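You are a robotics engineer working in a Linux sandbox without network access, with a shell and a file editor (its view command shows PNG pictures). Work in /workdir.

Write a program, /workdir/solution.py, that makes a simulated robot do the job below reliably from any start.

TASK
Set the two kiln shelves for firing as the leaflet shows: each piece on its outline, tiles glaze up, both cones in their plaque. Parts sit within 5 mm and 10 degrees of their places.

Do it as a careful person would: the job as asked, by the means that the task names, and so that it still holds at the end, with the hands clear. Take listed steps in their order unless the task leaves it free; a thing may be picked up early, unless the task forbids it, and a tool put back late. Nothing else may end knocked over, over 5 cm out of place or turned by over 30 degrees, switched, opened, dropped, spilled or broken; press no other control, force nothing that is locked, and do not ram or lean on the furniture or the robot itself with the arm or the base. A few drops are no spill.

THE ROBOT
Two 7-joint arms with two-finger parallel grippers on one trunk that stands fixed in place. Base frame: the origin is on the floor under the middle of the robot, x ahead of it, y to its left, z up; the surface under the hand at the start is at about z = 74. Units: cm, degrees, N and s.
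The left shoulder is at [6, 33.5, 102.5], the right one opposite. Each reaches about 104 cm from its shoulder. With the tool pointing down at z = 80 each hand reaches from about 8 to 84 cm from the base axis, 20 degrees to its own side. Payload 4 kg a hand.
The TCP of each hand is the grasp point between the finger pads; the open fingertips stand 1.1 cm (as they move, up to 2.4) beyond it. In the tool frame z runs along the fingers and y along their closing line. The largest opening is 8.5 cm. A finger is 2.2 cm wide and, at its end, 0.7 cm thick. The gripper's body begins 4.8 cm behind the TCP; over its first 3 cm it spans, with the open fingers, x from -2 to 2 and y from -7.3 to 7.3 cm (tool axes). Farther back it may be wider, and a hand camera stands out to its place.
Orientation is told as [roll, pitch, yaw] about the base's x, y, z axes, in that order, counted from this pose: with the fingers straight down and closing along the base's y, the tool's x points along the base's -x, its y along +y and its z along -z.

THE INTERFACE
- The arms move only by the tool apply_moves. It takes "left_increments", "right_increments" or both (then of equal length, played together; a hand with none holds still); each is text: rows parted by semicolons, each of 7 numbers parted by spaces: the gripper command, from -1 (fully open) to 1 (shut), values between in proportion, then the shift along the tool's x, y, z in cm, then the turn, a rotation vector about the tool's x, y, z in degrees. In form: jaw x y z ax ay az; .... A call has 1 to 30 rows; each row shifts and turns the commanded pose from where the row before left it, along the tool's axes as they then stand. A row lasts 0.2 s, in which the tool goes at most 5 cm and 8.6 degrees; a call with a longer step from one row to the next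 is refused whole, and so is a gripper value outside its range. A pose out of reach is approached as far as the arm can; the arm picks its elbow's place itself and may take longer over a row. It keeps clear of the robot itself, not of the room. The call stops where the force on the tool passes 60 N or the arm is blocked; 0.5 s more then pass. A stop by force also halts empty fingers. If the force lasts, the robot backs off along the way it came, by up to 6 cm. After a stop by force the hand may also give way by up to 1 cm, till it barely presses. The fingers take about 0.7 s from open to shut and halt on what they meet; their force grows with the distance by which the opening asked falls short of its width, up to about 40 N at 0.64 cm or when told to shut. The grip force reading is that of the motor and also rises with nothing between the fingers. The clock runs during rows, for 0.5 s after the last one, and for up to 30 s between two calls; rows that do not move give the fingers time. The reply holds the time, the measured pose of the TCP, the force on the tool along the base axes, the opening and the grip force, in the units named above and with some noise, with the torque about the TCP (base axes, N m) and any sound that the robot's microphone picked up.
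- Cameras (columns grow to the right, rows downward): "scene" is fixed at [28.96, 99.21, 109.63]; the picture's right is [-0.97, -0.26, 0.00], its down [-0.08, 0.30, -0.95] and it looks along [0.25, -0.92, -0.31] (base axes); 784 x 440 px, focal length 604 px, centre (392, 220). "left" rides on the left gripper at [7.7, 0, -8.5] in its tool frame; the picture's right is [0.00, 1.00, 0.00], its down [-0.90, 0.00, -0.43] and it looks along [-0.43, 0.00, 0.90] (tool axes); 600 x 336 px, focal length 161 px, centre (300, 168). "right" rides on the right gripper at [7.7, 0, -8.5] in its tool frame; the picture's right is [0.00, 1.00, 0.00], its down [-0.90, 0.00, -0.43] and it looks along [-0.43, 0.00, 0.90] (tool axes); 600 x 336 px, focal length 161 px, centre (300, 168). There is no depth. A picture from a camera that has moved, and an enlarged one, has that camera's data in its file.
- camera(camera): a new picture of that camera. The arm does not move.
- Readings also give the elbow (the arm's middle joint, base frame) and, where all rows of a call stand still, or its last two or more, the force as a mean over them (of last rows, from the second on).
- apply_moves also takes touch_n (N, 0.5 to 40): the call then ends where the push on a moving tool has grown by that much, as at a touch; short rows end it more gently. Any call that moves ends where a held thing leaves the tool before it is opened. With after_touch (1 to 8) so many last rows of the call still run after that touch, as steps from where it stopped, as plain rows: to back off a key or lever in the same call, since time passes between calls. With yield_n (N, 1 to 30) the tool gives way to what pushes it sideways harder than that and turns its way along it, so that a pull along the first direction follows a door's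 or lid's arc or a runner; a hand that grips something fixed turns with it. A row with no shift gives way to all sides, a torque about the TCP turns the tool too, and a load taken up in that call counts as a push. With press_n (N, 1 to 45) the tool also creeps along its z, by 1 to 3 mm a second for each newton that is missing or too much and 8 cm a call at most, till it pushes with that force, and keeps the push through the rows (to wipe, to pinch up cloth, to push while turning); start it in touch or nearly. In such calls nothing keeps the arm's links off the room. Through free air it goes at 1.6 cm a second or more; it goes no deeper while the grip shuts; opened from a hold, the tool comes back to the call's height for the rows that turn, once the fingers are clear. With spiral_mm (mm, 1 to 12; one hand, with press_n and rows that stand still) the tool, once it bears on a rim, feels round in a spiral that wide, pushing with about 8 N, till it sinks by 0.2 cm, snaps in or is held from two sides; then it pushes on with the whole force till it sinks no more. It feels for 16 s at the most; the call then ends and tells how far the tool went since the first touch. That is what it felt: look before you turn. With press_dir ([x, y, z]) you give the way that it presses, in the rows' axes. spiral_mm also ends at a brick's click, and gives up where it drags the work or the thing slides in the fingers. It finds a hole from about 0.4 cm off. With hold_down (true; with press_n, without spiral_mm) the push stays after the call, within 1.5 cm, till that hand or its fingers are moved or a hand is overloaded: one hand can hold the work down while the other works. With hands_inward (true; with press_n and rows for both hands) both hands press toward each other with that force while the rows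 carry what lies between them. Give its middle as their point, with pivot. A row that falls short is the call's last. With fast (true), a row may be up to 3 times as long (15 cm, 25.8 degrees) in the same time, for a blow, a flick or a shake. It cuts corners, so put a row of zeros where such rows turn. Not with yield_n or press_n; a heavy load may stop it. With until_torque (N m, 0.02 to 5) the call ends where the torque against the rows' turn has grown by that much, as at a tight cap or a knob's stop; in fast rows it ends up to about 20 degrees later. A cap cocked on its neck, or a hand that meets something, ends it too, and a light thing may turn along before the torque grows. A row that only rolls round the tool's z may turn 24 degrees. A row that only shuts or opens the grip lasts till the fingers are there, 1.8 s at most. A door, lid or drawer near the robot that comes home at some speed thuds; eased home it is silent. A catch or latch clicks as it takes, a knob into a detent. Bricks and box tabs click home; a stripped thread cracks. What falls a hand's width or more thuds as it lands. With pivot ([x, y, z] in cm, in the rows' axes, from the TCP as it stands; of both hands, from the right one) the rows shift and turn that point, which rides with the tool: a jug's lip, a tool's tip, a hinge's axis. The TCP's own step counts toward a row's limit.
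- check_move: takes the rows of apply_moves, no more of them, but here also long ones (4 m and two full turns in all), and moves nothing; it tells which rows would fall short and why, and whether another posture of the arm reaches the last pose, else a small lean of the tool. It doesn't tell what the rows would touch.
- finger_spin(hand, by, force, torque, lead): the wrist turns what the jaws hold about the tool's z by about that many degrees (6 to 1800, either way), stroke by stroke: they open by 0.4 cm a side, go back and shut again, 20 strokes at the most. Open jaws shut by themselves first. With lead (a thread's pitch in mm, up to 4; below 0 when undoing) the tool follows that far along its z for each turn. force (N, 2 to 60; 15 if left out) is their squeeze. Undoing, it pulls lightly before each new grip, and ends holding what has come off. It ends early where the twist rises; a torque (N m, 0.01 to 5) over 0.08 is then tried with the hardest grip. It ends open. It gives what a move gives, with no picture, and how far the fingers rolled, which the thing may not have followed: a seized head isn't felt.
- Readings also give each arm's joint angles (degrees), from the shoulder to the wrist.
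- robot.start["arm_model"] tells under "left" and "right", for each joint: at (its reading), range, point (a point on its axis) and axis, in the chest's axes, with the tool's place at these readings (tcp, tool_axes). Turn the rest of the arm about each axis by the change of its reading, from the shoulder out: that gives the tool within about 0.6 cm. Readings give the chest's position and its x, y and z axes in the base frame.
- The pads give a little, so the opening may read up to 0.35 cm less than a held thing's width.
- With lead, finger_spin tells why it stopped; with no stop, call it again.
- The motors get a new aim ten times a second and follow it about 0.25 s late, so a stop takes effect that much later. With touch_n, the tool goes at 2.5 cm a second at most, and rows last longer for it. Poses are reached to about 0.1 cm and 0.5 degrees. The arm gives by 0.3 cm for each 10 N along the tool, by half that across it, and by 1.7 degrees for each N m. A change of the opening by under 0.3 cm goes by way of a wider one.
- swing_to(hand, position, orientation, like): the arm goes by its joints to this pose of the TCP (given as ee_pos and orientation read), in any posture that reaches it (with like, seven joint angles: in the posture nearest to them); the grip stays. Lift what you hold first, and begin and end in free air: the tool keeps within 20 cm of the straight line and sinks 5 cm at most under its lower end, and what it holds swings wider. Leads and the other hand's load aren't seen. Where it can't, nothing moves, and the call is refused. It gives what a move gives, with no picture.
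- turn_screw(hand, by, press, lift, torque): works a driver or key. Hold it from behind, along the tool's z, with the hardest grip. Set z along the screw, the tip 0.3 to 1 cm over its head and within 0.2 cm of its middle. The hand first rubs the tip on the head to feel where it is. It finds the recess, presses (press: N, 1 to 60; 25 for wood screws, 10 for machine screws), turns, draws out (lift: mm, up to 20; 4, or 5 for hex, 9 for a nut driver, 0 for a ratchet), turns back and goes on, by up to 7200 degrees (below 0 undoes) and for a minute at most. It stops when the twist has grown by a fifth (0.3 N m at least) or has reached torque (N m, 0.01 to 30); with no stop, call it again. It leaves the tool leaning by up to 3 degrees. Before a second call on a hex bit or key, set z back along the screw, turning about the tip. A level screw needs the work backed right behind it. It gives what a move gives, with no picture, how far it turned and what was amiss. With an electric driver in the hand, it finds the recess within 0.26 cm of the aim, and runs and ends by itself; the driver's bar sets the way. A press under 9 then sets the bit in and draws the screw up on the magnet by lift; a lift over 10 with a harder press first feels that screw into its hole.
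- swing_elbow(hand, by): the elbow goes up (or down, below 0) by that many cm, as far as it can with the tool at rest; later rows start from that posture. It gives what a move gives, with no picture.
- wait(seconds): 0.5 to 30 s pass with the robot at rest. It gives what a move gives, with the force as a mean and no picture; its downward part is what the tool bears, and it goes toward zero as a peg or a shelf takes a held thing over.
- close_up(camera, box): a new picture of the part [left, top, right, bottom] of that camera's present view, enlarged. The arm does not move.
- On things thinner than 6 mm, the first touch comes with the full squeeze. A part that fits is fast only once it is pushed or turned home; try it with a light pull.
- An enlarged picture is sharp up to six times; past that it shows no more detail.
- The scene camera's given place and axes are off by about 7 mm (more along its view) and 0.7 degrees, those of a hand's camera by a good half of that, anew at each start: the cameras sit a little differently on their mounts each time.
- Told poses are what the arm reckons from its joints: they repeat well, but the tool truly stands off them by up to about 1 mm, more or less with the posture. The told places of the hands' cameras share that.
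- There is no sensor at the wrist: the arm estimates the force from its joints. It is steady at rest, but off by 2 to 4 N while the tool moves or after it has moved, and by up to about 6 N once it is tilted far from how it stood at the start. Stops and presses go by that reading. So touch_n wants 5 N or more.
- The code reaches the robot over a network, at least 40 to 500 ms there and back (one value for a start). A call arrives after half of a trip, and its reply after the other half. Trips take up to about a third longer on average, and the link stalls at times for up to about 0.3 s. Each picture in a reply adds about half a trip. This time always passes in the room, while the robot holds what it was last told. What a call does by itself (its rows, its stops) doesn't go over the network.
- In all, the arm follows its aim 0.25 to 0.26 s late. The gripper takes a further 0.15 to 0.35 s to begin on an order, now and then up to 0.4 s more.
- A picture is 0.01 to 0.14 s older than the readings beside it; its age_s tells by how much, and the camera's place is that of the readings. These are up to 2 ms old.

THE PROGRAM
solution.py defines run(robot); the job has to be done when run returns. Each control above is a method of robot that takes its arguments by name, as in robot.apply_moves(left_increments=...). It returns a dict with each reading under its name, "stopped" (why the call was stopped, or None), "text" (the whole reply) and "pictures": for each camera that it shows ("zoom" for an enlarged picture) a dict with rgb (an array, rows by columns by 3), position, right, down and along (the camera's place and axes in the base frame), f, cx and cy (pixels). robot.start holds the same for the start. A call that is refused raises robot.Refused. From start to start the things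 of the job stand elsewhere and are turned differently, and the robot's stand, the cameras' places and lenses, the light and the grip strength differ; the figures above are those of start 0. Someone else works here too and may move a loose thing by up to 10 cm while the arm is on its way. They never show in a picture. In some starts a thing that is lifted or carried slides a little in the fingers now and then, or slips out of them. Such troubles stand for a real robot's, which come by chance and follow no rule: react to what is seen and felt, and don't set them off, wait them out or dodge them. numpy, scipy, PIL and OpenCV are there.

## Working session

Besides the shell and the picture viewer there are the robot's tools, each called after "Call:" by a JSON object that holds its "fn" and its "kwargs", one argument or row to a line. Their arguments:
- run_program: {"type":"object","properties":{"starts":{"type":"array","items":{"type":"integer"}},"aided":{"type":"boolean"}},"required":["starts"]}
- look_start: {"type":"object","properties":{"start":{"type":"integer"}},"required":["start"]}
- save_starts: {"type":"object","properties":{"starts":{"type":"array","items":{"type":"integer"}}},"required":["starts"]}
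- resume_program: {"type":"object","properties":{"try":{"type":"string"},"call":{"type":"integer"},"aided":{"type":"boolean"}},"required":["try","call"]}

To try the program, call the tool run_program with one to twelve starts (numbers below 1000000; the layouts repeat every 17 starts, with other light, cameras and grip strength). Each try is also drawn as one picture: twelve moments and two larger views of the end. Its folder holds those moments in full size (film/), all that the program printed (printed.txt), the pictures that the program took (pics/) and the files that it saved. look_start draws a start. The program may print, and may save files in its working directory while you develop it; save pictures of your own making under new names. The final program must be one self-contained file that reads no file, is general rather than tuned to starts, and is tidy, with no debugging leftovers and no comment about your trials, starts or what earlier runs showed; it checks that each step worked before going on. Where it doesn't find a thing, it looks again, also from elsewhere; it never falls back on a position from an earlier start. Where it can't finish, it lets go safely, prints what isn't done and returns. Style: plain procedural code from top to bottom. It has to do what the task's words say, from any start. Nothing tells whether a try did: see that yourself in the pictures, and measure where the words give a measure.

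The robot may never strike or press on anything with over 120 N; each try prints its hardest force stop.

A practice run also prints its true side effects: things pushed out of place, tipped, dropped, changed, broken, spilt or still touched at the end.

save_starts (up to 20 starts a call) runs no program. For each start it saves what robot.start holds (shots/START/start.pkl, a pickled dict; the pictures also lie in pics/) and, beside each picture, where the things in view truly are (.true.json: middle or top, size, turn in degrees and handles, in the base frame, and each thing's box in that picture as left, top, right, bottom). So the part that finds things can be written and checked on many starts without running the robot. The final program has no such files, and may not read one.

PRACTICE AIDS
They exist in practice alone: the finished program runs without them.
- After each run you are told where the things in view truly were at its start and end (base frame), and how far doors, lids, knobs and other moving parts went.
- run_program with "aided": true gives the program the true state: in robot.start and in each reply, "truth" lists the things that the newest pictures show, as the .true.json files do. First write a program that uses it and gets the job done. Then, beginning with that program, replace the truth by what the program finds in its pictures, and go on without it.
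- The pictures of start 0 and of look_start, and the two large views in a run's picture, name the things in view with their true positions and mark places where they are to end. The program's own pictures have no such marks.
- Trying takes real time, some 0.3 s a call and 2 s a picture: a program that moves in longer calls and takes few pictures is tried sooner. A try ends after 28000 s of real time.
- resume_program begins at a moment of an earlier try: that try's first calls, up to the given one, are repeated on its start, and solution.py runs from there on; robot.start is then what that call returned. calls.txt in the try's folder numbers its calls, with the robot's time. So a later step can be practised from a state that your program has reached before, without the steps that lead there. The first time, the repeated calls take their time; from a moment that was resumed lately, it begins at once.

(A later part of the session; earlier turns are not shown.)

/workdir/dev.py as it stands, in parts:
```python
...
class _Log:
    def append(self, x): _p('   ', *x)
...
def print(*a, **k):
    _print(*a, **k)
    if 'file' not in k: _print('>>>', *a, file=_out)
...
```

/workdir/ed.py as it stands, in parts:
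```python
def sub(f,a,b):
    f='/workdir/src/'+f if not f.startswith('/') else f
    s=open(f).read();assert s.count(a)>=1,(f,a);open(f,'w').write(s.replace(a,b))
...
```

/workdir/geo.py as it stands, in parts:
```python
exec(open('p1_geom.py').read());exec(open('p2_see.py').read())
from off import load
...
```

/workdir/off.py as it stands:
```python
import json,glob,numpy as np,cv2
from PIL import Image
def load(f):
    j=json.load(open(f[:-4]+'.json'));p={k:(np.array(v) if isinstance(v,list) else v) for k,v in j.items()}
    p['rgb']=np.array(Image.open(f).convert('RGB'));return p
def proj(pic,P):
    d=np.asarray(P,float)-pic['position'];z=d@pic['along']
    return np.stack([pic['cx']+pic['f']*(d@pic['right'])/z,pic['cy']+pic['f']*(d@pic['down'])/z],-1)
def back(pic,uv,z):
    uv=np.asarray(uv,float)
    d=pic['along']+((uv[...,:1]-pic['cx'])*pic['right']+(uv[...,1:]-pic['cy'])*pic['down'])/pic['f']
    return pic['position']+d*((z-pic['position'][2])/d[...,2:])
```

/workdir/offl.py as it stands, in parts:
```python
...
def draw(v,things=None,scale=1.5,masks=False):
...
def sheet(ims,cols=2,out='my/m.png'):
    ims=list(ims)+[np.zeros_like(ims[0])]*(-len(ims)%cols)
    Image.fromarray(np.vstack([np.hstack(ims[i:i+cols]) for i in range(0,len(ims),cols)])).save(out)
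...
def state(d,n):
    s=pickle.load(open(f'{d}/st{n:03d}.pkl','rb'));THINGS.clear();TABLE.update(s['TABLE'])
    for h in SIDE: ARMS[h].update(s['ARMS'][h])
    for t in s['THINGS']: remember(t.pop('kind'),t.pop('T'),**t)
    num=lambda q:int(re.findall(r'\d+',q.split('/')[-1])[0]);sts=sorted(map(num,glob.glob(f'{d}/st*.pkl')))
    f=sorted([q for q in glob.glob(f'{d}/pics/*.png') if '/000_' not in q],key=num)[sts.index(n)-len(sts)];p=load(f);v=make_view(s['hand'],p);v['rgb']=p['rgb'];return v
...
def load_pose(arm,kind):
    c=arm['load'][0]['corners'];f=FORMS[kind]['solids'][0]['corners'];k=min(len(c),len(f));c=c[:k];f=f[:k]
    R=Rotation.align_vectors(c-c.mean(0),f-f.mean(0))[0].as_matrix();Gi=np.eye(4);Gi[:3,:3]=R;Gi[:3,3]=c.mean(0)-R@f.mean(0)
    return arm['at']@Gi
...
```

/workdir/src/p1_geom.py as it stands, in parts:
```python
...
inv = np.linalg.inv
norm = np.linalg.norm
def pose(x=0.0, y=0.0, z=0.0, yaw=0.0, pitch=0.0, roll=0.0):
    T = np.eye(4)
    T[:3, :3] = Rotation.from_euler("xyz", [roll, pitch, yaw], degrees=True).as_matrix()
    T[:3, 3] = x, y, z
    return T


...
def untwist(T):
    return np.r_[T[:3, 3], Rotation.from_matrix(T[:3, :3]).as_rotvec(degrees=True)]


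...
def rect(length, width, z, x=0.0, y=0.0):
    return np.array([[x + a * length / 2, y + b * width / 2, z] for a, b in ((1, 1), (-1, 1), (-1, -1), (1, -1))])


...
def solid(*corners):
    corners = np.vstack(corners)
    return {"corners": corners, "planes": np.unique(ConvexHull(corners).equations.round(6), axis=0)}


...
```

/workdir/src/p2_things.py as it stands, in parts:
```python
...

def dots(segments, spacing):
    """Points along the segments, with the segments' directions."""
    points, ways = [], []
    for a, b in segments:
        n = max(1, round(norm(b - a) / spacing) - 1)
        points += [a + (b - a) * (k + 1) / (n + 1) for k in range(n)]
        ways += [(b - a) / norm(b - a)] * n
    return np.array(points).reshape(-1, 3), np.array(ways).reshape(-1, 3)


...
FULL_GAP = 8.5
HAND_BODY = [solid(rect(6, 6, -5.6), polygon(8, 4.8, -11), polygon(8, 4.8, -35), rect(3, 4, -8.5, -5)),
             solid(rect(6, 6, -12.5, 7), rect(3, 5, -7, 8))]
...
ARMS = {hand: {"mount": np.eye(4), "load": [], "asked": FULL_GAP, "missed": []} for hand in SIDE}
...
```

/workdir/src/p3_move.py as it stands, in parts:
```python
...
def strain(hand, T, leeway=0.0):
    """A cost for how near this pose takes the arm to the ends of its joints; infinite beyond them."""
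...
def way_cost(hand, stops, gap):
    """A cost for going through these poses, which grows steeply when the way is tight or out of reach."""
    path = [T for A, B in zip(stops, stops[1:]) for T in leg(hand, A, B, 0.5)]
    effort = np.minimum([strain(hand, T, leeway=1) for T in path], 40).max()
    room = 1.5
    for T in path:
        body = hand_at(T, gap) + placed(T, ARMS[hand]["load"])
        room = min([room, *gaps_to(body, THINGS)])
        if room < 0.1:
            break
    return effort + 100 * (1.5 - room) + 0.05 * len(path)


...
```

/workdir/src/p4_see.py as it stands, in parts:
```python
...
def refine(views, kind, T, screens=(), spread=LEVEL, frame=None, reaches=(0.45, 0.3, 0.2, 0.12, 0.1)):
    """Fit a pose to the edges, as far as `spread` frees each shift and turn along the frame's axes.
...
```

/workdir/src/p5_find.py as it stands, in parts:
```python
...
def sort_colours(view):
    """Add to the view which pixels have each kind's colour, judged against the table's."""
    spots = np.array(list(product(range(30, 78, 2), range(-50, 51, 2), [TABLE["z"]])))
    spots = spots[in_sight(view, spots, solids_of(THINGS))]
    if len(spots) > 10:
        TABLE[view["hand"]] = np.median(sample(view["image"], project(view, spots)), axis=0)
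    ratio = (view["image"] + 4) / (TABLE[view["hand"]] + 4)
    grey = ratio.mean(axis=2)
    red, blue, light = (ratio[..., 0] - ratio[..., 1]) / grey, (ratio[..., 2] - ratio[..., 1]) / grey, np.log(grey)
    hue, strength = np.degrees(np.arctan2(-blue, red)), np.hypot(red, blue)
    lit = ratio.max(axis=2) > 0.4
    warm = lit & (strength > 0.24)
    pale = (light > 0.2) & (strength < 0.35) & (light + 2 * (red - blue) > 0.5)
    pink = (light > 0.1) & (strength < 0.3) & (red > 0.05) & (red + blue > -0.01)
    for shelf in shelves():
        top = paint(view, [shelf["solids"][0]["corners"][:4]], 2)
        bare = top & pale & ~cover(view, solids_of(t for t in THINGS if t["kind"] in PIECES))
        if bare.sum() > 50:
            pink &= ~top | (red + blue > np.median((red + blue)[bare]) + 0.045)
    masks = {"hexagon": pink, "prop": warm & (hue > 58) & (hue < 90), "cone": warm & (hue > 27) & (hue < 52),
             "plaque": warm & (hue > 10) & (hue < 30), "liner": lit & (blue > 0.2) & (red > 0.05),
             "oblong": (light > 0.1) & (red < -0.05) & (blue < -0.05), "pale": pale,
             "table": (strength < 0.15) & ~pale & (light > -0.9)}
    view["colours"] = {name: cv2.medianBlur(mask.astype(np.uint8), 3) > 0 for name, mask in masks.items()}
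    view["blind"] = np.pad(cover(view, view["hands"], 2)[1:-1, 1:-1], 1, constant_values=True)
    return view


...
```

```bash
cd /workdir; cat src/p8_shelf.py src/p9_run.py; cat dev.py src/dev.py 2>/dev/null; cat offl.py; cat sm.sh lg.sh
```

```text
# ---------------------------------------------------------------- the upper shelf, pressed between both hands

STANDOFF = 0.7
SQUEEZE = 1.3
SHELF_LIFT = 3.2


def shelf_holds():
    """The ways to set parted fingers against a side of the shelf. Leaning, they reach a little under it."""
    length, width, _ = FORMS["upper shelf"]["size"]
    fingers = [(5, 0, 1.9), (5, 0, 1.2), (2.5, 0, 1.9), (2.5, 0, 1.2), *product([4], (9, -9), [1.7]), *product([2.5], (19, -19), [1.6])]
    for side, lean, camera, (gap, roll, depth) in product((0, 90, 180, 270), (12, 7, 2), (1, -1), fingers):
        edge = heading(side) * (width if side % 180 else length) / 2
        G = tool_pose(*edge, side + 90 + 90 * camera, camera * lean) @ pose(roll=roll)
        cost = (12 - lean) / 2 + (camera < 0) + 4 * (1.9 - depth) + (5 - gap) + abs(roll) / 8 + 2 * bool(side % 180)
        yield {"side": side, "camera": camera, "gap": gap, "cost": cost,
               "G": G @ pose(-1.1 * camera, 0, depth - fingertip(gap))}


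def held_at(S, hold, inward=0.0):
    return S @ moved(hold["G"], -inward * heading(hold["side"]))


def glide(A, B, rows):
    step = untwist(inv(A) @ B)
    return [A @ twist(step * s * s * (3 - 2 * s)) for s in np.arange(1, rows + 1) / rows]


def shelf_stops(start, goal):
    high = goal[2, 3] + SHELF_LIFT
    return [start, moved(start, (high - start[2, 3]) * UP), moved(goal, SHELF_LIFT * UP), goal]


def arm_line(hand, T):
    wrist, elbow = raised_elbow(hand, T)
    joints = [shoulder(hand), elbow, wrist, T[:3, 3] - 12 * T[:3, 2]]
    return np.vstack([np.linspace(a, b, 10) for a, b in zip(joints, joints[1:])])


def hand_options(hand, route, things):
    """The holds with which this hand can follow the shelf along the route."""
    for hold in shelf_holds():
        poses = [held_at(S, hold) for S in route]
        cost = hold["cost"] + max(strain(hand, T) for T in poses)
        if cost < np.inf:
            spots = [*poses[::3], poses[-1], *(held_at(S, hold, -STANDOFF) for S in (route[0], route[-1]))]
            near, blockers = crowding(gaps_to([s for T in spots for s in hand_at(T, hold["gap"])], things), things)
            if near < np.inf:
                yield {**hold, "cost": cost + near, "blockers": blockers, "arm": np.array([arm_line(hand, T) for T in poses])}


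def plan_shelf(shelf, refused):
    """The cheapest goal and pair of holds by which both hands can carry the shelf onto the props, or None."""
    plans = []
    for g, goal in enumerate(seat_poses("upper shelf", 0)):
        stops = shelf_stops(shelf["T"], goal)
        route = [*stops[:2], *glide(*stops[1:3], 8), goal]
        plans += [{"goal": goal, "left": a, "right": b, "cost": a["cost"] + b["cost"],
                   "blockers": a["blockers"] + b["blockers"],
                   "name": (g, a["side"], a["camera"], b["camera"])}
                  for a, b in product(*(hand_options(hand, route, others(shelf)) for hand in SIDE))
                  if abs(a["side"] - b["side"]) == 180]
    best, least = None, np.inf
    for plan in sorted(plans, key=lambda p: p["cost"]):
        if plan["cost"] >= least:
            break
        between = norm(plan["left"]["arm"][:, :, None] - plan["right"]["arm"][:, None], axis=3).min()
        cost = plan["cost"] + 2 * max(0, 18 - between) + 10 * refused.count(plan["name"])
        if between > 11 and cost < least and distances(*(hand_at(plan[h]["G"], plan[h]["gap"]) for h in SIDE)).min() > 2:
            sites = [held_at(S, plan[hand])[:3, 3] for S in (shelf["T"], plan["goal"]) for hand in SIDE]
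            best, least = {**plan, "sites": sites, "between": between}, cost
    return best


def go_both(robot, goals, rows=5):
    return play(robot, {hand: glide(ARMS[hand]["aim"], T, rows) + [T] for hand, T in goals.items()})


def shelf_paths(stops):
    """Both hands' rows for taking what is between them through these poses."""
    path = [S for A, B in zip(stops, stops[1:]) for S in glide(A, B, int(np.clip(apart(A, B) @ [0.7, 0.2], 8, 45)))]
    return {hand: [S @ inv(stops[0]) @ arm["aim"] for S in path] for hand, arm in ARMS.items()}


def see_shelf(robot, shelf):
    """Look at the shelf with both hands. Tells whether it is about where it was thought to be."""
    views = [look(robot, hand) for hand in SIDE]
    T, share = refine_widely(views, "upper shelf", shelf["T"], (1, 1, 0.5, 2, 2, 3))
    LOG.append(("see shelf", untwist(inv(shelf["T"]) @ T).round(2), round(share, 2)))
    if share > 0.5:
        set_pose(shelf, T)
    return share > 0.5


def move_shelf(robot, shelf, aim):
    """Take the held shelf to that pose. Tells whether the arms got there."""
    held = inv(ARMS["left"]["aim"]) @ shelf["T"]
    arrived = play(robot, shelf_paths([shelf["T"], aim]))
    set_pose(shelf, ARMS["left"]["aim"] @ held)
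    return arrived


def open_hands(robot, plan, shelf):
    """Ease the pressure on both sides alike, so that the shelf stays put, then step away and up."""
    go_both(robot, {hand: arm["at"] for hand, arm in ARMS.items()})
    go_both(robot, {hand: moved(arm["aim"], STANDOFF * shelf["T"][:3, :3] @ heading(plan[hand]["side"]))
                    for hand, arm in ARMS.items()})
    go_both(robot, {hand: moved(arm["aim"], HOVER * UP) for hand, arm in ARMS.items()})


def reach_shelf(robot, shelf, plan):
    """Bring both hands over their holds. Tells whether the shelf and the room round it are still as planned."""
    before = shelf["T"]
    for hand in SIDE:
        park(robot, hand)
    for hand in sorted(SIDE, key=lambda h: -held_at(before, plan[h])[0, 3]):
        lift_elbow(robot, hand)
        if not travel(robot, hand, moved(held_at(before, plan[hand], -STANDOFF), (HOVER + 1) * UP), plan[hand]["gap"]):
            return False
    for hand in SIDE:
        study(look(robot, hand))
    shelf["lost"] = not see_shelf(robot, shelf)
    beside = [s for hand in SIDE for s in hand_at(held_at(shelf["T"], plan[hand], -STANDOFF), plan[hand]["gap"])]
    return not any(s["lost"] for s in shelves()) and gaps_to(beside, others(shelf)).min() > 0.15


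def press_shelf(robot, shelf, plan):
    """Lower both hands beside the shelf and press on it. Tells whether it is held and the arms can carry it."""
    for hand in SIDE:
        beside = held_at(shelf["T"], plan[hand], -STANDOFF)
        over = moved(beside, HOVER * UP)
        if not go(robot, hand, over, over, beside, beside, touch_n=10):
            return False
    go_both(robot, {hand: held_at(shelf["T"], plan[hand], SQUEEZE) for hand in SIDE}, 8)
    pressure = np.mean([ARMS[hand]["force"] @ shelf["T"][:3, :3] @ heading(plan[hand]["side"]) for hand in SIDE])
    paths = shelf_paths(shelf_stops(shelf["T"], plan["goal"]))
    report = robot.check_move(**{hand + "_increments": rows_text(hand, path[::-3][::-1]) for hand, path in paths.items()})
    LOG.append(("pressure", pressure, report["text"]))
    return pressure > 10 and "every row is in reach" in report["text"]


def carry_shelf(robot, shelf, plan):
    """Carry the held shelf onto the props, looking at it on the way. If it does not follow, take it back."""
    stops = shelf_stops(shelf["T"], plan["goal"])
    for k, aim in enumerate([stops[1], stops[2], moved(stops[3], UP)]):
        if not (move_shelf(robot, shelf, aim) and see_shelf(robot, shelf) and np.all(apart(shelf["T"], aim) < (1.5, 8))):
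            for back in stops[k::-1]:
                move_shelf(robot, shelf, back)
            return
    move_shelf(robot, shelf, moved(stops[3], -0.3 * UP))
    set_pose(shelf, stops[3])


def set_upper_shelf(robot):
    """Get the upper shelf onto the props. Tells whether it sits right."""
    shelf, refused = the("upper shelf"), []
    for _ in range(10):
        plan = shelves_in_place(robot) and plan_shelf(shelf, refused)
        if not plan:
            return False
        if plan["blockers"]:
            refused += [] if clear_way(robot, plan) else [plan["name"]]
            continue
        if reach_shelf(robot, shelf, plan):
            if press_shelf(robot, shelf, plan):
                carry_shelf(robot, shelf, plan)
            open_hands(robot, plan, shelf)
            shelf["lost"] = not see_shelf(robot, shelf)
            if not shelf["lost"] and sits(shelf, 0, 0.3, 2):
                set_pose(shelf, pose(*shelf["T"][:2, 3], plan["goal"][2, 3], bearing(shelf["T"][:, 0])))
                shelf["seat"] = 0
                return True
        refused.append(plan["name"])
    return False


# ---------------------------------------------------------------- the job

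def load_shelf(robot, name, steps):
    """Seat the kinds of pieces step by step, until a last look finds them all in place."""
    kinds, shifts = [kind for step in steps for kind in step], [8, -8, 0, 8]
    for _ in range(4 * len(seats_of(kinds)) + 20):
        if not shelves_in_place(robot):
            break
        step = next((step for step in steps if empty_seats(step)), None)
        if not step:
            inspect(robot, the(name), kinds)
            if not empty_seats(kinds):
                return True
        elif not fill_next(robot, step):
            if not shifts:
                break
            search(robot, step, shifts.pop(0))
    return False


def run(robot):
    take_readings(robot.start)
    for hand, arm in ARMS.items():
        arm["aim"] = arm["at"]
        arm["first view"] = make_view(hand, robot.start["pictures"][hand])
    done = (survey(robot) and load_shelf(robot, "bottom shelf", [["hexagon"], ["prop"]]) and set_upper_shelf(robot)
            and load_shelf(robot, "upper shelf", [["plaque"], ["liner", "oblong"], ["cone"]]))
    for hand in SIDE:
        park(robot, hand)
    missing = ", ".join(kind for kind, _ in empty_seats(SEATS))
    print("Both shelves are set." if done else f"Not done. Not in place: {missing}.")


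# ================= development wrapper
import pickle, time, traceback, copy
_out = open('log.txt', 'w')
def _p(*a):
    print(*a, file=_out); _out.flush()
class _Log:
    def append(self, x): _p('   ', *x)
LOG = _Log()
_N = [0]
class _Robot:
    def __init__(s, r): s.r = r; s.start = r.start; s.Refused = r.Refused
    def __getattr__(s, k):
        def f(**kw):
            _N[0] += 1
            if _N[0] > 900: raise SystemExit('call cap')
            if k in ('camera', 'close_up'):
                pickle.dump(dict(ARMS={h: {q: v for q, v in a.items() if q != 'first view'} for h, a in ARMS.items()}, TABLE=TABLE, hand=kw['camera'],
                                 THINGS=[{q: v for q, v in t.items() if q not in ('solids', 'bulk')} for t in THINGS]), open('st%03d.pkl' % _N[0], 'wb'))
            r = getattr(s.r, k)(**kw)
            extra = [l for l in r['text'].split('\n') if not l.startswith(('left_', 'right_', 'chest', 'clock')) and 'allow' not in l] if k not in ('camera', 'close_up') else ''
            hs = [h for h in SIDE if h + '_increments' in kw and k == 'apply_moves']
            _p(_N[0], k, kw.get('camera', ''), r.get('clock', ''), *['%s n%d %s %s gap %.2f F%s j%s' % (h, kw[h + '_increments'].count(';') + 1, r[h + '_ee_pos'], r[h + '_orientation'], r[h + '_finger_gap'], r[h + '_contact_force'], [round(q) for q in r[h + '_joint angles']]) for h in hs], r['stopped'] or '', extra or '')
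            if r.get('truth'): pickle.dump(r['truth'], open('tr%03d.pkl' % _N[0], 'wb'))
            return r
        return f
_print = print
def print(*a, **k):
    _print(*a, **k)
    if 'file' not in k: _print('>>>', *a, file=_out)
def _show():
    _p('THINGS', '; '.join('%s %s %d%s%s' % (t['kind'], t['T'][:3, 3].round(1), bearing(t['T'][:, 0]), ' LOST' * bool(t['lost']), '' if t['seat'] is None else ' s%d' % t['seat']) for t in THINGS))
def _trace(name, after=None):
    g = globals()[name]
    def f(*a, **k):
        t = time.process_time(); r = g(*a, **k)
        if after: after(r, a, time.process_time() - t)
        return r
    globals()[name] = f
_trace('best_plan', lambda r, a, t: _p('  plan %.2fs' % t, a[0][0]['kind'], len(a[0]), r and (r['hand'], r['piece']['T'][:3, 3].round(1).tolist(), tool_numbers(r['grip']['G']).round(1).tolist(), r['opening'], r['goal'][:3, 3].round(1).tolist(), round(r['cost'], 1), [b['kind'] for b in r['blockers']])))
_trace('survey', lambda r, a, t: (_show(), _p('mounts', [untwist(m['mount']).round(2) for m in ARMS.values()], TABLE)))
_trace('plan_shelf', lambda r, a, t: _p('  shelf plan %.2fs' % t, r and (r['name'], round(r['cost'], 1), round(r['between'], 1), [(r[h]['side'], r[h]['gap'], tool_numbers(r[h]['G']).round(1).tolist(), [b['kind'] for b in r[h]['blockers']]) for h in SIDE])))
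_trace('plan_tow', lambda r, a, t: _p('  rake plan %.2fs' % t, r and (r['hand'], tool_numbers(r['start']).round(1).tolist(), r['pull'].round(1).tolist(), round(r['gap'], 1), round(r['shut'], 1), round(r['cost'], 1), [b['kind'] for b in r['blockers']])))
_trace('load_shelf', lambda r, a, t: _show())
_run = run
def run(robot):
    t = time.time()
    try: _run(_Robot(robot))
    finally:
        _show(); _p('real', time.time() - t, 'cpu', time.process_time())
def _resume(robot, folder, n):
    s = pickle.load(open(f'/workdir/runs/{folder}/st{n:03d}.pkl', 'rb')); TABLE.update(s['TABLE'])
    for h in SIDE:
        ARMS[h].update(s['ARMS'][h]); ARMS[h]['first view'] = {'hand': h, 'f': s.get('f', {}).get(h, 161), 'centre': np.array([299.5, 167.5]), 'image': np.zeros((336, 600, 3))}
    for t in s['THINGS']: remember(t.pop('kind'), t.pop('T'), **t)
import re,glob,json,pickle,sys,time
exec(''.join(open(f).read() for f in sorted(glob.glob('/workdir/src/p*.py'))))
from off import load
from PIL import Image
np.set_printoptions(suppress=True,linewidth=200)
def fview(f,hand=None,gap=8.5,pic=None):
    p=pic or load(f);hand=hand or ('left' if 'left' in f else 'right')
    T=np.eye(4);T[:3]=np.c_[Rotation.from_matrix(np.c_[p['right'],p['down'],p['along']]).as_matrix(),p['position']]
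    for h,a in ARMS.items(): a['at']=T@inv(CAMERA) if h==hand else pose(0,SIDE[h]*200,200);a['gap']=gap
    v=make_view(hand,p);v['rgb']=p['rgb'];return v
COL={'hexagon':(255,120,200),'prop':(255,255,0),'cone':(255,128,0),'plaque':(160,40,20),'liner':(140,60,255),'oblong':(0,220,0)}
def draw(v,things=None,scale=1.5,masks=False):
    im=(v['rgb'] if 'rgb' in v else v['image'].astype(np.uint8)).copy()
    if masks:
        im//=3
        im[v['colours']['table']]=(40,40,90);im[v['colours']['pale']]=(200,200,200)
        for k,c in COL.items(): im[v['colours'][k]]=c
    im=cv2.resize(im,None,fx=scale,fy=scale,interpolation=cv2.INTER_NEAREST if masks else cv2.INTER_CUBIC)
    for t in (THINGS if things is None else things):
        f=FORMS[t['kind']];T=t['T']
        P=carry(T,f['points']) if len(f['points']) else carry(T,dots(ring(f['solids'][0]['corners'][:4]),0.5)[0])
        if len(f['points']): P=P[~hidden(eye(v)[:3,3],P,placed(T,f['solids']),-0.02)]
        P=P[in_sight(v,P)]
        for p in project(v,P): cv2.circle(im,tuple((((p+.5)*scale-.5)*16).astype(int)),10,(0,255,255) if t.get('lost') else (255,0,0),-1,cv2.LINE_AA,4)
    return im
def sheet(ims,cols=2,out='my/m.png'):
    ims=list(ims)+[np.zeros_like(ims[0])]*(-len(ims)%cols)
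    Image.fromarray(np.vstack([np.hstack(ims[i:i+cols]) for i in range(0,len(ims),cols)])).save(out)
def show():
    for t in THINGS: print(t['kind'],t['T'][:3,3].round(1),round(bearing(t['T'][:,0])),'LOST' if t.get('lost') else '',end='; ')
    print()
def state(d,n):
    s=pickle.load(open(f'{d}/st{n:03d}.pkl','rb'));THINGS.clear();TABLE.update(s['TABLE'])
    for h in SIDE: ARMS[h].update(s['ARMS'][h])
    for t in s['THINGS']: remember(t.pop('kind'),t.pop('T'),**t)
    num=lambda q:int(re.findall(r'\d+',q.split('/')[-1])[0]);sts=sorted(map(num,glob.glob(f'{d}/st*.pkl')))
    f=sorted([q for q in glob.glob(f'{d}/pics/*.png') if '/000_' not in q],key=num)[sts.index(n)-len(sts)];p=load(f);v=make_view(s['hand'],p);v['rgb']=p['rgb'];return v
def crop(v,things,P,w=150,size=600,masks=False):
    k=size/w;im=draw(v,things,k,masks);u,r=(project(v,np.array(P))*k).astype(int)
    im=np.pad(im,((size,size),(size,size),(0,0)));h=size//2
    return im[r+size-h:r+size+h,u+size-h:u+size+h]
def load_pose(arm,kind):
    c=arm['load'][0]['corners'];f=FORMS[kind]['solids'][0]['corners'];k=min(len(c),len(f));c=c[:k];f=f[:k]
    R=Rotation.align_vectors(c-c.mean(0),f-f.mean(0))[0].as_matrix();Gi=np.eye(4);Gi[:3,:3]=R;Gi[:3,3]=c.mean(0)-R@f.mean(0)
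    return arm['at']@Gi
def dots8(segments,spacing):
    P=[a+(b-a)*(k+1)/9 for a,b in segments for k in range(8)];W=[(b-a)/norm(b-a) for a,b in segments for k in range(8)]
    return np.array(P).reshape(-1,3),np.array(W).reshape(-1,3)
def pfit(items,fn,p0,sp,reaches=(.25,.2,.12,.1,.08),ps=(.2,.2,.03,3)):
    """items: (view,T,screens); every view gets its own small offset"""
    global dots
    old=dots;dots=dots8
    p0=np.array(p0,float);n=len(p0);x=np.zeros(n+4*len(items))
    P=lambda y,i:items[i][1]@pose(*y[n+4*i:n+4*i+4])
    for reach in reaches:
        f=fn(*(p0+x[:n]));found=[find_edges(it[0],f,P(x,i),reach,it[2]) for i,it in enumerate(items)]
        w=np.concatenate([e['weight'] for e in found if e])
        def res(y):
            f=fn(*(p0+y[:n]));return np.concatenate([misses([{**e,'points':f['points'][e['seen']]}],P(y,i)) for i,e in enumerate(found) if e])
        x=solve(res,w,x,list(sp)+list(ps)*len(items),reach/2)
    r=res(x);print(fn.__name__,(p0+x[:n]).round(3),'med',np.median(abs(r[w>.5])).round(3),'\n',x[n:].reshape(-1,4).round(2).tolist())
    dots=old
def topview(extra=(),title='',k=4):
    im=np.full((100*k,130*k,3),255,np.uint8);px=lambda c:np.int32(np.c_[(65-c[:,1])*k,(100-c[:,0])*k])
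    for t in THINGS:
        for s in t['solids']: cv2.polylines(im,[cv2.convexHull(px(s['corners']))],True,{**COL,'prop':(160,160,0)}.get(t['kind'],(0,0,0)),1,cv2.LINE_AA)
    for s in extra: cv2.polylines(im,[cv2.convexHull(px(s['corners']))],True,(0,0,255),1,cv2.LINE_AA)
    for h in SIDE: cv2.circle(im,tuple(px(shoulder(h)[None])[0]),5,(0,0,0))
    cv2.putText(im,title,(10,25),0,.8,(0,0,0));im[-1]=0;im[:,-1]=0;return im
#!/bin/bash
# summary of a run folder
for d in "$@"; do f=runs/$d/log.txt; echo "== $d $(tail -1 $f | cut -c1-40)"
sed 's/np.float64//g' $f | awk '/^[0-9]/{n=$1} /^>>>|shelf plan|rake plan|pressure|shelf lost|stopped in|out of reach/{print n": "substr($0,1,170); next} /^    seat/{gsub(/[][]/,""); if ($4>0.24||$5>4) print n": "$0} /^    inspect/{gsub(/[][]/,""); if ($6>0.3||$7>4||$4<0.55||$5=="True") print n": "$0} /lowered to/{gsub(/[][]/,""); if ($5>0.25) print n": "$0} /in hand/{gsub(/[][]/,""); if ($4>0.45||$4<-0.45||$8>3||$8<-3||$10<0.55) print n": "$0}'
done
#!/bin/bash
# compact log view: lg.sh folder [from] [to]
grep -vE '^    (prop|cone|hexagon|plaque|liner|oblong) \[' runs/$1/log.txt | sed -E 's/np\.float64//g; s/apply_moves +//; s/ j\[[^]]*\]//g' | awk -v a=${2:-0} -v b=${3:-99999} '/^[0-9]/{n=$1} n+0>=a && n+0<=b' | cut -c1-${4:-170}
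```

```bash
cd /workdir; cat ed.py; cat t8.py | head -40; cat t10.py; ./lg.sh 022_start21 0 9999 150 | grep -n -E "rake|>>>|plan " | head -30
```

```text
def sub(f,a,b):
    f='/workdir/src/'+f if not f.startswith('/') else f
    s=open(f).read();assert s.count(a)>=1,(f,a);open(f,'w').write(s.replace(a,b))
def between(f,a,b,new):
    f='/workdir/src/'+f if not f.startswith('/') else f
    s=open(f).read();i=s.index(a);k=s.index(b,i) if b else len(s);open(f,'w').write(s[:i]+new+s[k:])
from offl import *
A=[];B=[]
for d in sorted(glob.glob('runs/01[789]*')+glob.glob('runs/02[012]*')):
    sts=sorted(int(f[-7:-4]) for f in glob.glob(d+'/st???.pkl'))
    for n in (sts[0],sts[4]):
        v=state(d,n);a=ARMS[v['hand']]
        s=pickle.load(open(f'{d}/st{sts[-1]:03d}.pkl','rb'));a['mount']=s['ARMS'][v['hand']]['mount']
        C=inv(a['at'])@eye(v)
        c=project(v,carry(a['at'],[[2.5,1.4,-5.5]]))[0];col=v['image'][:,int(c[0])].mean(1)
        r=max([k for k in range(200,334) if col[k]>col[-3]+25],default=0)
        ray=C[:3,:3]@np.r_[(np.array([c[0],r+.5])-v['centre'])/v['f'],1]
        if r: print(d,v['hand'],C[:3,3].round(1),round(v['f']),r,'z at x=2,3,4:',[round(float(C[2,3]+ray[2]*(x-C[0,3])/ray[0]),2) for x in (1.5,2,3,4)])
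from offl import *
def inhand(d,lim=40):
    L=open(d+'/log.txt').read().split('\n');out=[];fresh=False;grip=None
    for a,b in zip(L,L[1:]):
        if a.startswith('  plan'): fresh=True
        if 'in hand' in b and fresh: out.append((int(a.split()[0]),b.split()[2]));fresh=False
    return out[:lim]
if __name__=='__main__':
  for d in ('runs/016_start1','runs/016_start3','runs/016_start12','runs/015_start0','runs/013_start0'):
    print(d)
    for n,kind in inhand(d,12 if '013' not in d else 30):
        v=state(d,n);arm=ARMS[v['hand']];T0=load_pose(arm,kind);LOG.clear();t=time.time()
        pose_in_hand(v,kind,inv(T0)@arm['at']);print('  ',n,v['hand'],*LOG[0],round(time.time()-t,2))
51:  plan 0.20s hexagon 8 ('right', [44.4, -41.0, 74.0], [0.0, 0.0, 2.3, -60.0, -0.0, 0.0], 1.4, [43.3, -17.1, 76.2], (3.7), [])
52:  plan 0.19s hexagon 8 ('right', [44.4, -41.0, 74.0], [0.0, 0.0, 2.3, -60.0, -0.0, 0.0], 1.4, [43.3, -17.1, 76.2], (3.7), [])
60:  plan 0.07s hexagon 1 ('right', [44.4, -40.9, 74.0], [0.0, 0.0, 2.3, -60.0, -0.0, 0.0], 1.4, [43.3, -17.1, 76.2], (1.2), [])
79:  plan 0.18s hexagon 7 ('right', [55.6, -42.3, 74.0], [0.0, 0.0, 2.3, 0.0, -0.0, 0.0], 1.4, [48.7, -13.2, 76.2], (4.1), [])
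80:  plan 0.18s hexagon 7 ('right', [55.6, -42.3, 74.0], [0.0, 0.0, 2.3, 0.0, -0.0, 0.0], 1.4, [48.7, -13.2, 76.2], (4.1), [])
86:  plan 0.08s hexagon 1 ('right', [55.7, -42.3, 74.0], [0.0, 0.0, 2.3, 0.0, -0.0, 0.0], 1.4, [48.7, -13.2, 76.2], (1.5), [])
117:  plan 0.17s hexagon 7 ('right', [34.0, 6.0, 74.0], [0.0, 0.0, 2.3, 0.0, -0.0, 0.0], 1.4, [48.7, -13.1, 76.2], (1.4), [])
118:  plan 0.16s hexagon 7 ('right', [34.0, 6.0, 74.0], [0.0, 0.0, 2.3, 0.0, -0.0, 0.0], 1.4, [48.7, -13.1, 76.2], (1.4), [])
124:  plan 0.06s hexagon 1 ('right', [34.1, 6.0, 74.0], [0.0, 0.0, 2.3, 0.0, -0.0, 0.0], 1.4, [48.7, -13.1, 76.2], (1.3), [])
143:  plan 0.15s hexagon 6 ('right', [48.7, -53.8, 74.0], [0.0, 0.0, 2.3, -60.0, -0.0, 0.0], 1.4, [42.6, -10.5, 76.2], (5.9), [])
144:  plan 0.16s hexagon 6 ('right', [48.7, -53.8, 74.0], [0.0, 0.0, 2.3, -60.0, -0.0, 0.0], 1.4, [42.6, -10.5, 76.2], (5.9), [])
149:  plan 0.08s hexagon 1 ('right', [48.8, -53.8, 74.0], [0.0, 0.0, 2.3, -60.0, -0.0, 0.0], 1.4, [42.6, -10.5, 76.2], (3.1), [])
168:  plan 0.17s hexagon 5 ('right', [62.1, -51.6, 74.0], [0.0, 0.0, 2.3, -60.0, -0.0, 0.0], 1.4, [49.4, -19.8, 76.2], (5.1), [])
169:  plan 0.15s hexagon 5 ('right', [62.1, -51.6, 74.0], [0.0, 0.0, 2.3, -60.0, -0.0, 0.0], 1.4, [49.4, -19.8, 76.2], (5.1), [])
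174:  plan 0.07s hexagon 1 ('right', [62.1, -51.6, 74.0], [0.0, 0.0, 2.3, -60.0, -0.0, 0.0], 1.4, [49.4, -19.8, 76.2], (2.2), [])
193:  plan 0.12s hexagon 4 ('right', [75.1, -47.7, 74.0], [0.0, 0.0, 2.3, -60.0, -0.0, 0.0], 1.4, [37.2, -14.5, 76.2], (9.4), [])
194:  plan 0.12s hexagon 4 ('right', [75.1, -47.7, 74.0], [0.0, 0.0, 2.3, -60.0, -0.0, 0.0], 1.4, [37.2, -14.5, 76.2], (9.4), [])
203:  plan 0.07s hexagon 1 ('right', [75.1, -47.7, 74.0], [0.0, 0.0, 2.3, -60.0, -0.0, 0.0], 1.4, [37.2, -14.5, 76.2], (6.7), [])
222:  plan 0.10s hexagon 3 ('right', [78.9, -31.1, 74.0], [-0.3, 0.0, 2.5, 0.0, 12.0, 0.0], 1.4, [47.9, -6.6, 76.2], (6.6), [])
223:  plan 0.11s hexagon 3 ('right', [78.9, -31.1, 74.0], [-0.3, 0.0, 2.5, 0.0, 12.0, 0.0], 1.4, [47.9, -6.6, 76.2], (6.6), [])
231:  plan 0.07s hexagon 1 ('right', [78.8, -31.1, 74.0], [-0.3, 0.0, 2.5, 0.0, 12.0, 0.0], 1.4, [47.9, -6.6, 76.2], (3.8), [])
251:  plan 0.10s hexagon 2 ('right', [74.3, -57.6, 74.0], [-0.2, 0.3, 2.5, -60.0, 12.0, 0.0], 1.4, [44.1, -23.7, 76.2], (8.6), [])
252:  plan 0.10s hexagon 2 ('right', [74.3, -57.6, 74.0], [-0.2, 0.3, 2.5, -60.0, 12.0, 0.0], 1.4, [44.1, -23.7, 76.2], (8.6), [])
257:  plan 0.09s hexagon 1 ('right', [74.4, -57.7, 74.0], [-0.2, 0.3, 2.5, -60.0, 12.0, 0.0], 1.4, [44.1, -23.7, 76.2], (5.6), [])
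276:  plan 0.07s hexagon 1 None
277:  plan 0.07s hexagon 1 None
278:  plan 0.47s hexagon 1 None
279:  rake plan 0.15s ('right', [96.5, -28.3, 76.5, 26.3, 45.0, 0.0], [-7.0, -0.4, 0.0], (6.6), 4.1, (14.2), [])
299:  plan 0.08s hexagon 1 None
300:  plan 0.08s hexagon 1 None
```

```bash
cd /workdir; ./sm.sh 020_start0 021_start18 021_start20 022_start21; grep -h "in hand" runs/02[012]*/log.txt | sed 's/np.float64//g' | awk '{print $3, $NF}' | sort | awk '{a[$1]=a[$1]" "$2} END{for(k in a) print k, a[k]}'
```

```text
== 020_start0 real 920.804931640625 cpu 39.691280944
215:   shelf plan 1.03s ((0, 0, 1, 1), (4.3), (35.2), [(0, 5, [15.1, -0.0, -0.0, 180.0, 12.0, 0.0], []), (180, 5, [-15.1, 0.0, -0.0, -0.0, 12.0, 0.0], [])])
226:     pressure 17.50930415480459 every row is in reach
301:   rake plan 0.75s ('left', [83.3, 36.8, 76.6, -2.3, 18.0, 0.0], [-4.0, 0.2, 0.0], (4.0), (4.0), (2.2), [])
304:   rake plan 0.69s ('left', [82.9, 36.8, 76.6, -2.4, 18.0, 0.0], [-3.8, -1.2, 0.0], (4.0), (4.0), (3.9), [])
365: 365 apply_moves  592.0 right n5 [55.2, -14.38, 87.49] [0.0, 0.1, -179.5] gap 2.20 F[1.4, -1.4, 0.9] j[21, 38, 1, 84, -1, 57, -20] stopped in row 4 (right hand): the force
365:     lowered to 0.02 0.06 0.95
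371: 371 apply_moves  597.4 right n5 [55.38, -14.41, 87.53] [-0.1, 0.2, -179.4] gap 2.20 F[1.4, -1.1, 2.6] j[21, 38, 1, 84, -1, 57, -19] stopped in row 4 (right hand): the for
371:     lowered to 0.14 0.03 0.97
395: 395 apply_moves  627.4 right n5 [55.41, -14.4, 87.46] [0.0, 0.2, -179.6] gap 2.20 F[2.0, 0.3, 1.6] j[21, 39, 1, 84, -1, 57, -20] stopped in row 4 (right hand): the force 
395:     lowered to 0.11 0.05 0.92
403: 403 apply_moves  634.0 right n5 [55.4, -14.36, 87.46] [0.0, 0.1, 179.9] gap 2.20 F[0.7, -0.2, 0.9] j[21, 39, 1, 84, -1, 57, -20] stopped in row 4 (right hand): the force 
403:     lowered to 0.08 0.06 0.91
467: 467 apply_moves  719.5 left n5 [60.64, -14.66, 87.41] [0.1, 21.9, 178.9] gap 2.20 F[0.3, -0.2, -1.4] j[58, 56, 27, 56, -9, 55, -41] stopped in row 5 (left hand): the forc
467:     lowered to  0.12 -0.03  0.59
502:     inspect plaque 0 0.75 False 0.49 2.73
505:     seat plaque 0 0.49 2.57
525:     inspect cone 0 0.49 False 0.33 1.18
525:     inspect cone 1 0.55 False 0.37 7.86
535: >>> Both shelves are set.
== 021_start18 real 630.6196918487549 cpu 31.934624498
218:   shelf plan 1.13s ((0, 0, -1, 1), (10.2), (35.3), [(0, 5, [15.1, 0.0, -0.0, 0.0, -12.0, 0.0], []), (180, 2.5, [-15.2, 0.0, 0.3, -0.0, 12.0, 0.0], [])])
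229:     pressure 17.380837617542227 every row is in reach
275:     seat liner 0 0.27 0.25
289:     seat liner 1 0.36 0.57
368: >>> Both shelves are set.
== 021_start20 real 700.4342141151428 cpu 40.591197473
178:     in hand prop  0.72  0.11  0.64 -0.01  0.01  0.07 0.86
181:     in hand prop -0.62 -0.07  0.49  0.05 -4.3  -0.03 0.95
243:     inspect hexagon 4 0.51 False 0.15 0.03
243:   shelf plan 1.38s ((0, 270, -1, 1), (23.2), (17.4), [(270, 2.5, [0.3, -8.6, 0.7, -90.0, -2.0, -19.0], []), (90, 4, [-0.1, 8.7, 0.3, -90.0, 12.0, 9.0], [])])
254:     pressure 19.129276456603247 every row is in reach
329:   rake plan 0.26s ('left', [92.9, 24.4, 76.8, -15.7, 32.0, 0.0], [-7.0, 0.7, 0.0], (4.9), 0.9, (19.1), [])
332:   rake plan 0.23s ('left', [92.9, 24.4, 76.8, -15.7, 32.0, 0.0], [-7.0, 0.7, 0.0], (4.9), 0.9, (19.1), [])
333: 333 apply_moves  546.9 left n11 [90.26, 24.46, 101.14] [-0.2, 30.8, 166.5] gap 4.92 F[-1.0, -1.2, -0.2] j[4, 69, 16, 2, -21, 79, 9]  ['left hand out of reach, approached 
334: 334 apply_moves  548.4 left n3 [90.09, 24.45, 102.1] [-0.3, 31.1, 166.5] gap 4.92 F[-0.6, -0.9, -0.8] j[4, 68, 16, 1, -21, 80, 9]  ['left hand out of reach, approached as
337:   rake plan 0.20s ('left', [94.2, 25.0, 76.6, -15.7, 45.0, 0.0], [-3.0, 2.6, 0.0], (4.9), 0.9, (26.2), [])
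340:   rake plan 0.20s ('left', [94.2, 25.0, 76.6, -15.7, 45.0, 0.0], [-3.0, 2.6, 0.0], (4.9), 0.9, (26.2), [])
401: >>> Both shelves are set.
== 022_start21 real 458.920396566391 cpu 36.917267874
61: 61 apply_moves  111.4 right n5 [48.51, -13.08, 78.94] [0.1, -0.3, -173.6] gap 5.08 F[-1.9, 0.1, -0.7] j[34, 41, 14, 101, -14, 40, -6] stopped in row 4 (right hand): the f
61:     lowered to -0.01  0.06  0.42
66: 66 apply_moves  115.9 right n5 [48.6, -13.16, 78.94] [-0.1, -0.5, -173.9] gap 5.08 F[-1.1, -0.8, 0.2] j[34, 41, 14, 101, -15, 40, -6] stopped in row 4 (right hand): the f
66:     lowered to  0.06 -0.01  0.4 
71: 71 apply_moves  120.8 right n5 [48.54, -13.09, 78.94] [-0.1, -0.4, -173.4] gap 5.08 F[-1.1, -0.4, 0.4] j[34, 41, 14, 101, -14, 40, -6] stopped in row 5 (right hand): the 
71:     lowered to -0.    0.05  0.39
73: 73 apply_moves  125.6 right n1 [34.04, 6.05, 76.74] [-0.1, 0.0, -120.2] gap 5.08 F[-2.0, -1.0, 0.3] j[54, 44, 0, 99, -1, 37, 6] stopped in row 1 (right hand): the force o
160:   rake plan 0.15s ('right', [96.5, -28.3, 76.5, 26.3, 45.0, 0.0], [-7.0, -0.4, 0.0], (6.6), 4.1, (14.2), [])
178:   rake plan 0.14s ('right', [96.5, -28.2, 76.5, 26.8, 45.0, 0.0], [-7.0, -0.4, 0.0], (6.6), 4.1, (14.2), [])
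194:   rake plan 0.16s ('right', [96.3, -28.3, 76.5, 31.1, 45.0, 0.0], [-10.0, -0.6, 0.0], (6.6), 4.1, (16.9), [])
211:   rake plan 0.16s ('right', [96.4, -28.3, 76.5, 26.9, 45.0, 0.0], [-7.0, -0.4, 0.0], (6.6), 4.1, (14.1), [])
231:   rake plan 0.17s ('right', [96.6, -28.3, 76.5, 19.2, 45.0, 0.0], [-4.0, -0.2, 0.0], (6.6), 4.1, (17.5), [])
234: >>> Not done. Not in place: hexagon, prop, prop, prop, prop, upper shelf, plaque, liner, liner, oblong, oblong, cone, cone.
plaque  0.79 0.92 0.93 0.95
hexagon  0.81 0.83 0.87 0.87 0.88 0.9 0.93 0.96 0.96 0.97 0.98 0.98 0.98 1.0 1.0 1.0 1.0 1.0 1.0 1.0 1.0 1.0 1.0 1.0 1.0 1.0 1.0 1.0 1.0 1.0 1.0 1.0 1.0 1.0
liner  0.85 0.91 0.93 0.94 0.97 1.0 1.0 1.0
prop  0.86 0.93 0.94 0.95 0.96 0.96 0.97 0.97 0.97 0.99 0.99 0.99 1.0 1.0
cone  0.8 0.81 0.81 0.82 0.82 0.83 0.83 0.83 0.83 0.84 0.86 0.89 0.89 0.9 0.91 0.91 0.93 0.93 0.94 0.95 0.96 0.97 0.97 0.97 0.98 0.98 0.98 0.98 0.98 0.98 0.98 0.99 0.99 0.99 1.0 1.0
oblong  0.85 0.94 0.99 1.0 1.0 1.0
```

```bash
cd /workdir; cat > e1.py <<'EOF'
from ed import *
sub('p2_things.py','solid(rect(6, 6, -5.6), polygon','solid(rect(6, 6, -5.95), polygon')
sub('p5_find.py','pink = (light > 0.1) & (strength < 0.3) & (red > 0.05) & (red + blue > -0.01)',
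 'pink = (light > np.where(red > 0.11, -0.45, 0.1)) & (strength < 0.3) & (red > 0.05) & (red + blue > -0.01)')
sub('p1_geom.py','''def dots(segments, spacing):
    """Points along the segments, with the segments' directions."""
    points, ways = [], []
    for a, b in segments:
        n = max(1, round(norm(b - a) / spacing) - 1)
''','XX') if 0 else 0
sub('p3_move.py','''    effort = np.minimum([strain(hand, T, leeway=1) for T in path], 40).max()''','''    effort = np.minimum([strain(hand, T, leeway=1) for T in path], 90).max()''')
sub('p3_move.py','''    return effort + 100 * (1.5 - room) + 0.05 * len(path)''','''    return effort + np.interp(room, (0, 0.5, 1.5), (200, 30, 0)) + 0.05 * len(path)''')
EOF
python3 e1.py; cat > t12.py <<'EOF'
from offl import *
def pih2(view, kind, G):
    tips = ARMS[view["hand"]]["at"] @ pose(z=2)
    expected = ARMS[view["hand"]]["at"] @ inv(G)
    out=[]
    for x,z,turn in product((0,-0.5,0.5),(0,0.55,1.1),(0,)):
        T,share=refine([view], kind, tips @ pose(x, 0, z, pitch=turn) @ inv(tips) @ expected, spread=(0.4, 0.15, 0.08, 0.2, 0.8, 0.5), frame=tips)
        out.append((x,z,untwist(inv(tips) @ T @ inv(expected) @ tips).round(2),round(share,2)))
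    return out
def cases(d):
    L=open(d+'/log.txt').read().split('\n');out=[]
    for a,b in zip(L,L[1:]):
        if 'in hand' in b: out.append((int(a.split()[0]),b.split()[2],b))
    return out
if __name__=='__main__':
  for d,ns in (('runs/022_start21',range(55,75)),('runs/021_start20',range(176,183)),('runs/021_start18',range(262,290))):
    for n,kind,l in cases(d):
        if n not in ns: continue
        v=state(d,n);arm=ARMS[v['hand']];T0=load_pose(arm,kind)
        print(d,n,l)
        for r in pih2(v,kind,inv(T0)@arm['at']): print('     ',*r)
EOF
python3 t12.py
```

```text
runs/022_start21 58     in hand hexagon [ 0.15  0.01  0.02  0.01  0.04 -0.04] 0.81
      0 0 [ 0.13  0.03  0.1  -0.    0.66 -0.  ] 0.85
      0 0.55 [-0.11  0.01  0.5  -0.   -0.33  0.02] 1.0
      0 1.1 [ 0.41 -0.02  1.07 -0.   -0.01 -0.  ] 0.46
      -0.5 0 [-0.19 -0.01  0.02 -0.    0.11 -0.  ] 0.47
      -0.5 0.55 [-0.12  0.    0.51 -0.   -0.38  0.02] 1.0
      -0.5 1.1 [-0.37 -0.    1.05  0.    0.    0.  ] 0.77
      0.5 0 [ 0.14  0.02  0.08 -0.    0.58  0.  ] 0.83
      0.5 0.55 [ 0.63 -0.02  0.55  0.   -0.02 -0.01] 0.4
      0.5 1.1 [ 0.48  0.02  1.08  0.01 -0.17 -0.02] 0.44
runs/022_start21 63     in hand hexagon [-0.01  0.    0.01  0.01  0.03 -0.03] 0.87
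      0 0 [-0.03  0.01  0.1  -0.01  0.66  0.  ] 0.74
      0 0.55 [-0.27 -0.    0.5  -0.   -0.34  0.02] 1.0
      0 1.1 [ 0.44  0.02  1.09  0.   -0.16 -0.  ] 0.44
      -0.5 0 [-0.02  0.    0.03  0.01  0.09 -0.02] 0.87
      -0.5 0.55 [-0.28 -0.    0.5  -0.   -0.39  0.02] 1.0
      -0.5 1.1 [-0.53 -0.01  1.05 -0.    0.02  0.02] 0.77
      0.5 0 [ 0.52 -0.1   0.01 -0.   -0.01 -0.  ] 0.23
      0.5 0.55 [ 0.63 -0.02  0.55  0.   -0.11 -0.  ] 0.36
      0.5 1.1 [ 0.45  0.02  1.08  0.01 -0.17 -0.02] 0.44
runs/022_start21 68     in hand hexagon [-0.   -0.01  0.02  0.01  0.05  0.01] 0.87
      0 0 [-0.03  0.01  0.1  -0.01  0.58  0.02] 0.78
      0 0.55 [-0.26 -0.    0.49 -0.   -0.37  0.01] 1.0
      0 1.1 [ 0.48  0.02  1.08 -0.   -0.01 -0.01] 0.41
      -0.5 0 [-0.    0.01 -0.02 -0.01 -0.18  0.02] 0.8
      -0.5 0.55 [-0.27 -0.    0.5  -0.   -0.43  0.01] 1.0
      -0.5 1.1 [-0.53 -0.    1.05 -0.    0.02  0.01] 0.77
      0.5 0 [ 0.3  -0.01 -0.03 -0.01 -0.13  0.02] 0.38
      0.5 0.55 [ 0.69  0.    0.55 -0.   -0.04 -0.  ] 0.36
      0.5 1.1 [ 0.56  0.01  1.08 -0.   -0.29 -0.  ] 0.44
runs/021_start20 178     in hand prop [ 0.72  0.11  0.64 -0.01  0.01  0.07] 0.86
      0 0 [ 0.05  0.05  0.01  0.01 -0.09 -0.  ] 0.54
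      0 0.55 [-0.02  0.04  0.56  0.02 -0.14 -0.02] 0.53
      0 1.1 [ 0.21  0.05  1.15 -0.   -0.43  0.03] 0.86
      -0.5 0 [-0.46 -0.03 -0.    0.01  0.08 -0.02] 0.41
      -0.5 0.55 [-0.45 -0.03  0.54  0.    0.02 -0.02] 0.29
      -0.5 1.1 [-0.43 -0.03  1.08 -0.    0.09  0.01] 0.35
      0.5 0 [ 0.34  0.05  0.04 -0.02 -0.19 -0.01] 0.52
      0.5 0.55 [ 0.74  0.1   0.61 -0.    0.02  0.05] 0.78
      0.5 1.1 [ 0.37  0.08  1.07 -0.01  0.05  0.05] 0.84
runs/021_start20 181     in hand prop [-0.62 -0.07  0.49  0.05 -4.3  -0.03] 0.95
      0 0 [-0.09  0.01  0.06 -0.02 -0.41  0.09] 0.76
      0 0.55 [-0.53 -0.05  0.55 -0.   -0.23 -0.03] 0.74
      0 1.1 [ 0.05  0.02  1.11 -0.    0.1   0.06] 0.43
      -0.5 0 [-0.71 -0.06  0.01  0.03  0.04 -0.06] 0.67
      -0.5 0.55 [-0.58 -0.06  0.59 -0.   -0.18 -0.02] 0.77
      -0.5 1.1 [-0.75 -0.07  1.09  0.01  0.05 -0.02] 0.68
      0.5 0 [-0.02  0.04  0.02 -0.   -0.08  0.11] 0.73
      0.5 0.55 [ 0.52  0.02  0.54 -0.02  0.38  0.05] 0.36
      0.5 1.1 [ 0.44  0.    1.1  -0.02  0.16  0.04] 0.41
runs/021_start18 268     in hand liner [ 0.02 -0.06 -0.   -0.   -0.05 -0.63] 0.97
      0 0 [ 0.02 -0.06  0.   -0.   -0.22 -0.63] 0.95
      0 0.55 [-0.1  -0.1   0.53  0.    0.09 -0.06] 0.92
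      0 1.1 [ 0.22 -0.08  1.05  0.    0.03 -0.36] 0.82
      -0.5 0 [ 0.01 -0.06  0.01 -0.   -0.24 -0.63] 0.97
      -0.5 0.55 [-0.1  -0.11  0.52  0.    0.08 -0.13] 0.94
      -0.5 1.1 [-0.22 -0.09  1.04  0.01  0.09 -0.46] 0.85
      0.5 0 [ 0.43 -0.06  0.   -0.   -0.24 -0.58] 0.89
      0.5 0.55 [ 0.33 -0.11  0.5   0.    0.01 -0.05] 0.91
      0.5 1.1 [ 0.22 -0.08  1.05  0.    0.04 -0.31] 0.84
runs/021_start18 282     in hand liner [ 0.24 -0.   -0.01  0.02  0.02 -0.35] 1.0
      0 0 [-0.06 -0.02 -0.07  0.03 -0.07 -0.42] 0.94
      0 0.55 [ 0.12  0.02  0.51  0.01 -0.01 -0.06] 0.8
      0 1.1 [-0.01 -0.08  1.1   0.03  0.2  -0.43] 0.82
      -0.5 0 [-0.06 -0.01 -0.07  0.03 -0.14 -0.46] 1.0
      -0.5 0.55 [-0.85 -0.04  0.52  0.04 -0.22 -0.68] 0.79
      -0.5 1.1 [-0.33 -0.09  1.08  0.03  0.2  -0.43] 0.84
      0.5 0 [ 0.13 -0.02 -0.14  0.03 -0.34 -0.38] 0.94
      0.5 0.55 [ 0.13  0.01  0.51  0.01 -0.03 -0.18] 0.73
      0.5 1.1 [ 0.39 -0.02  1.11  0.02 -0.13 -0.28] 0.63
```

```bash
cd /workdir; cat > t8.py <<'EOF'
from offl import *
ims=[]
for n in (268,282):
    v=state('runs/021_start18',n);arm=ARMS[v['hand']];T0=load_pose(arm,'liner')
    tips = arm["at"] @ pose(z=2)
    for x in (0,-0.3):
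        T,share=refine([v], 'liner', tips @ pose(x, 0, 0) @ inv(tips) @ T0, spread=(0.4, 0.15, 0.05, 0.2, 0.3, 0.5), frame=tips)
        print(n,x,untwist(inv(tips) @ T @ inv(T0) @ tips).round(2),round(share,2))
        ims.append(draw(v,[{'kind':'liner','T':T}],1.5))
sheet(ims)
EOF
python3 t8.py
```

```text
268 0 [ 0.02 -0.06 -0.   -0.   -0.05 -0.63] 0.97
268 -0.3 [ 0.02 -0.06 -0.   -0.   -0.05 -0.6 ] 0.95
282 0 [-0.07 -0.01 -0.05  0.03 -0.06 -0.47] 1.0
282 -0.3 [-0.08 -0.01 -0.05  0.03 -0.06 -0.45] 1.0
```

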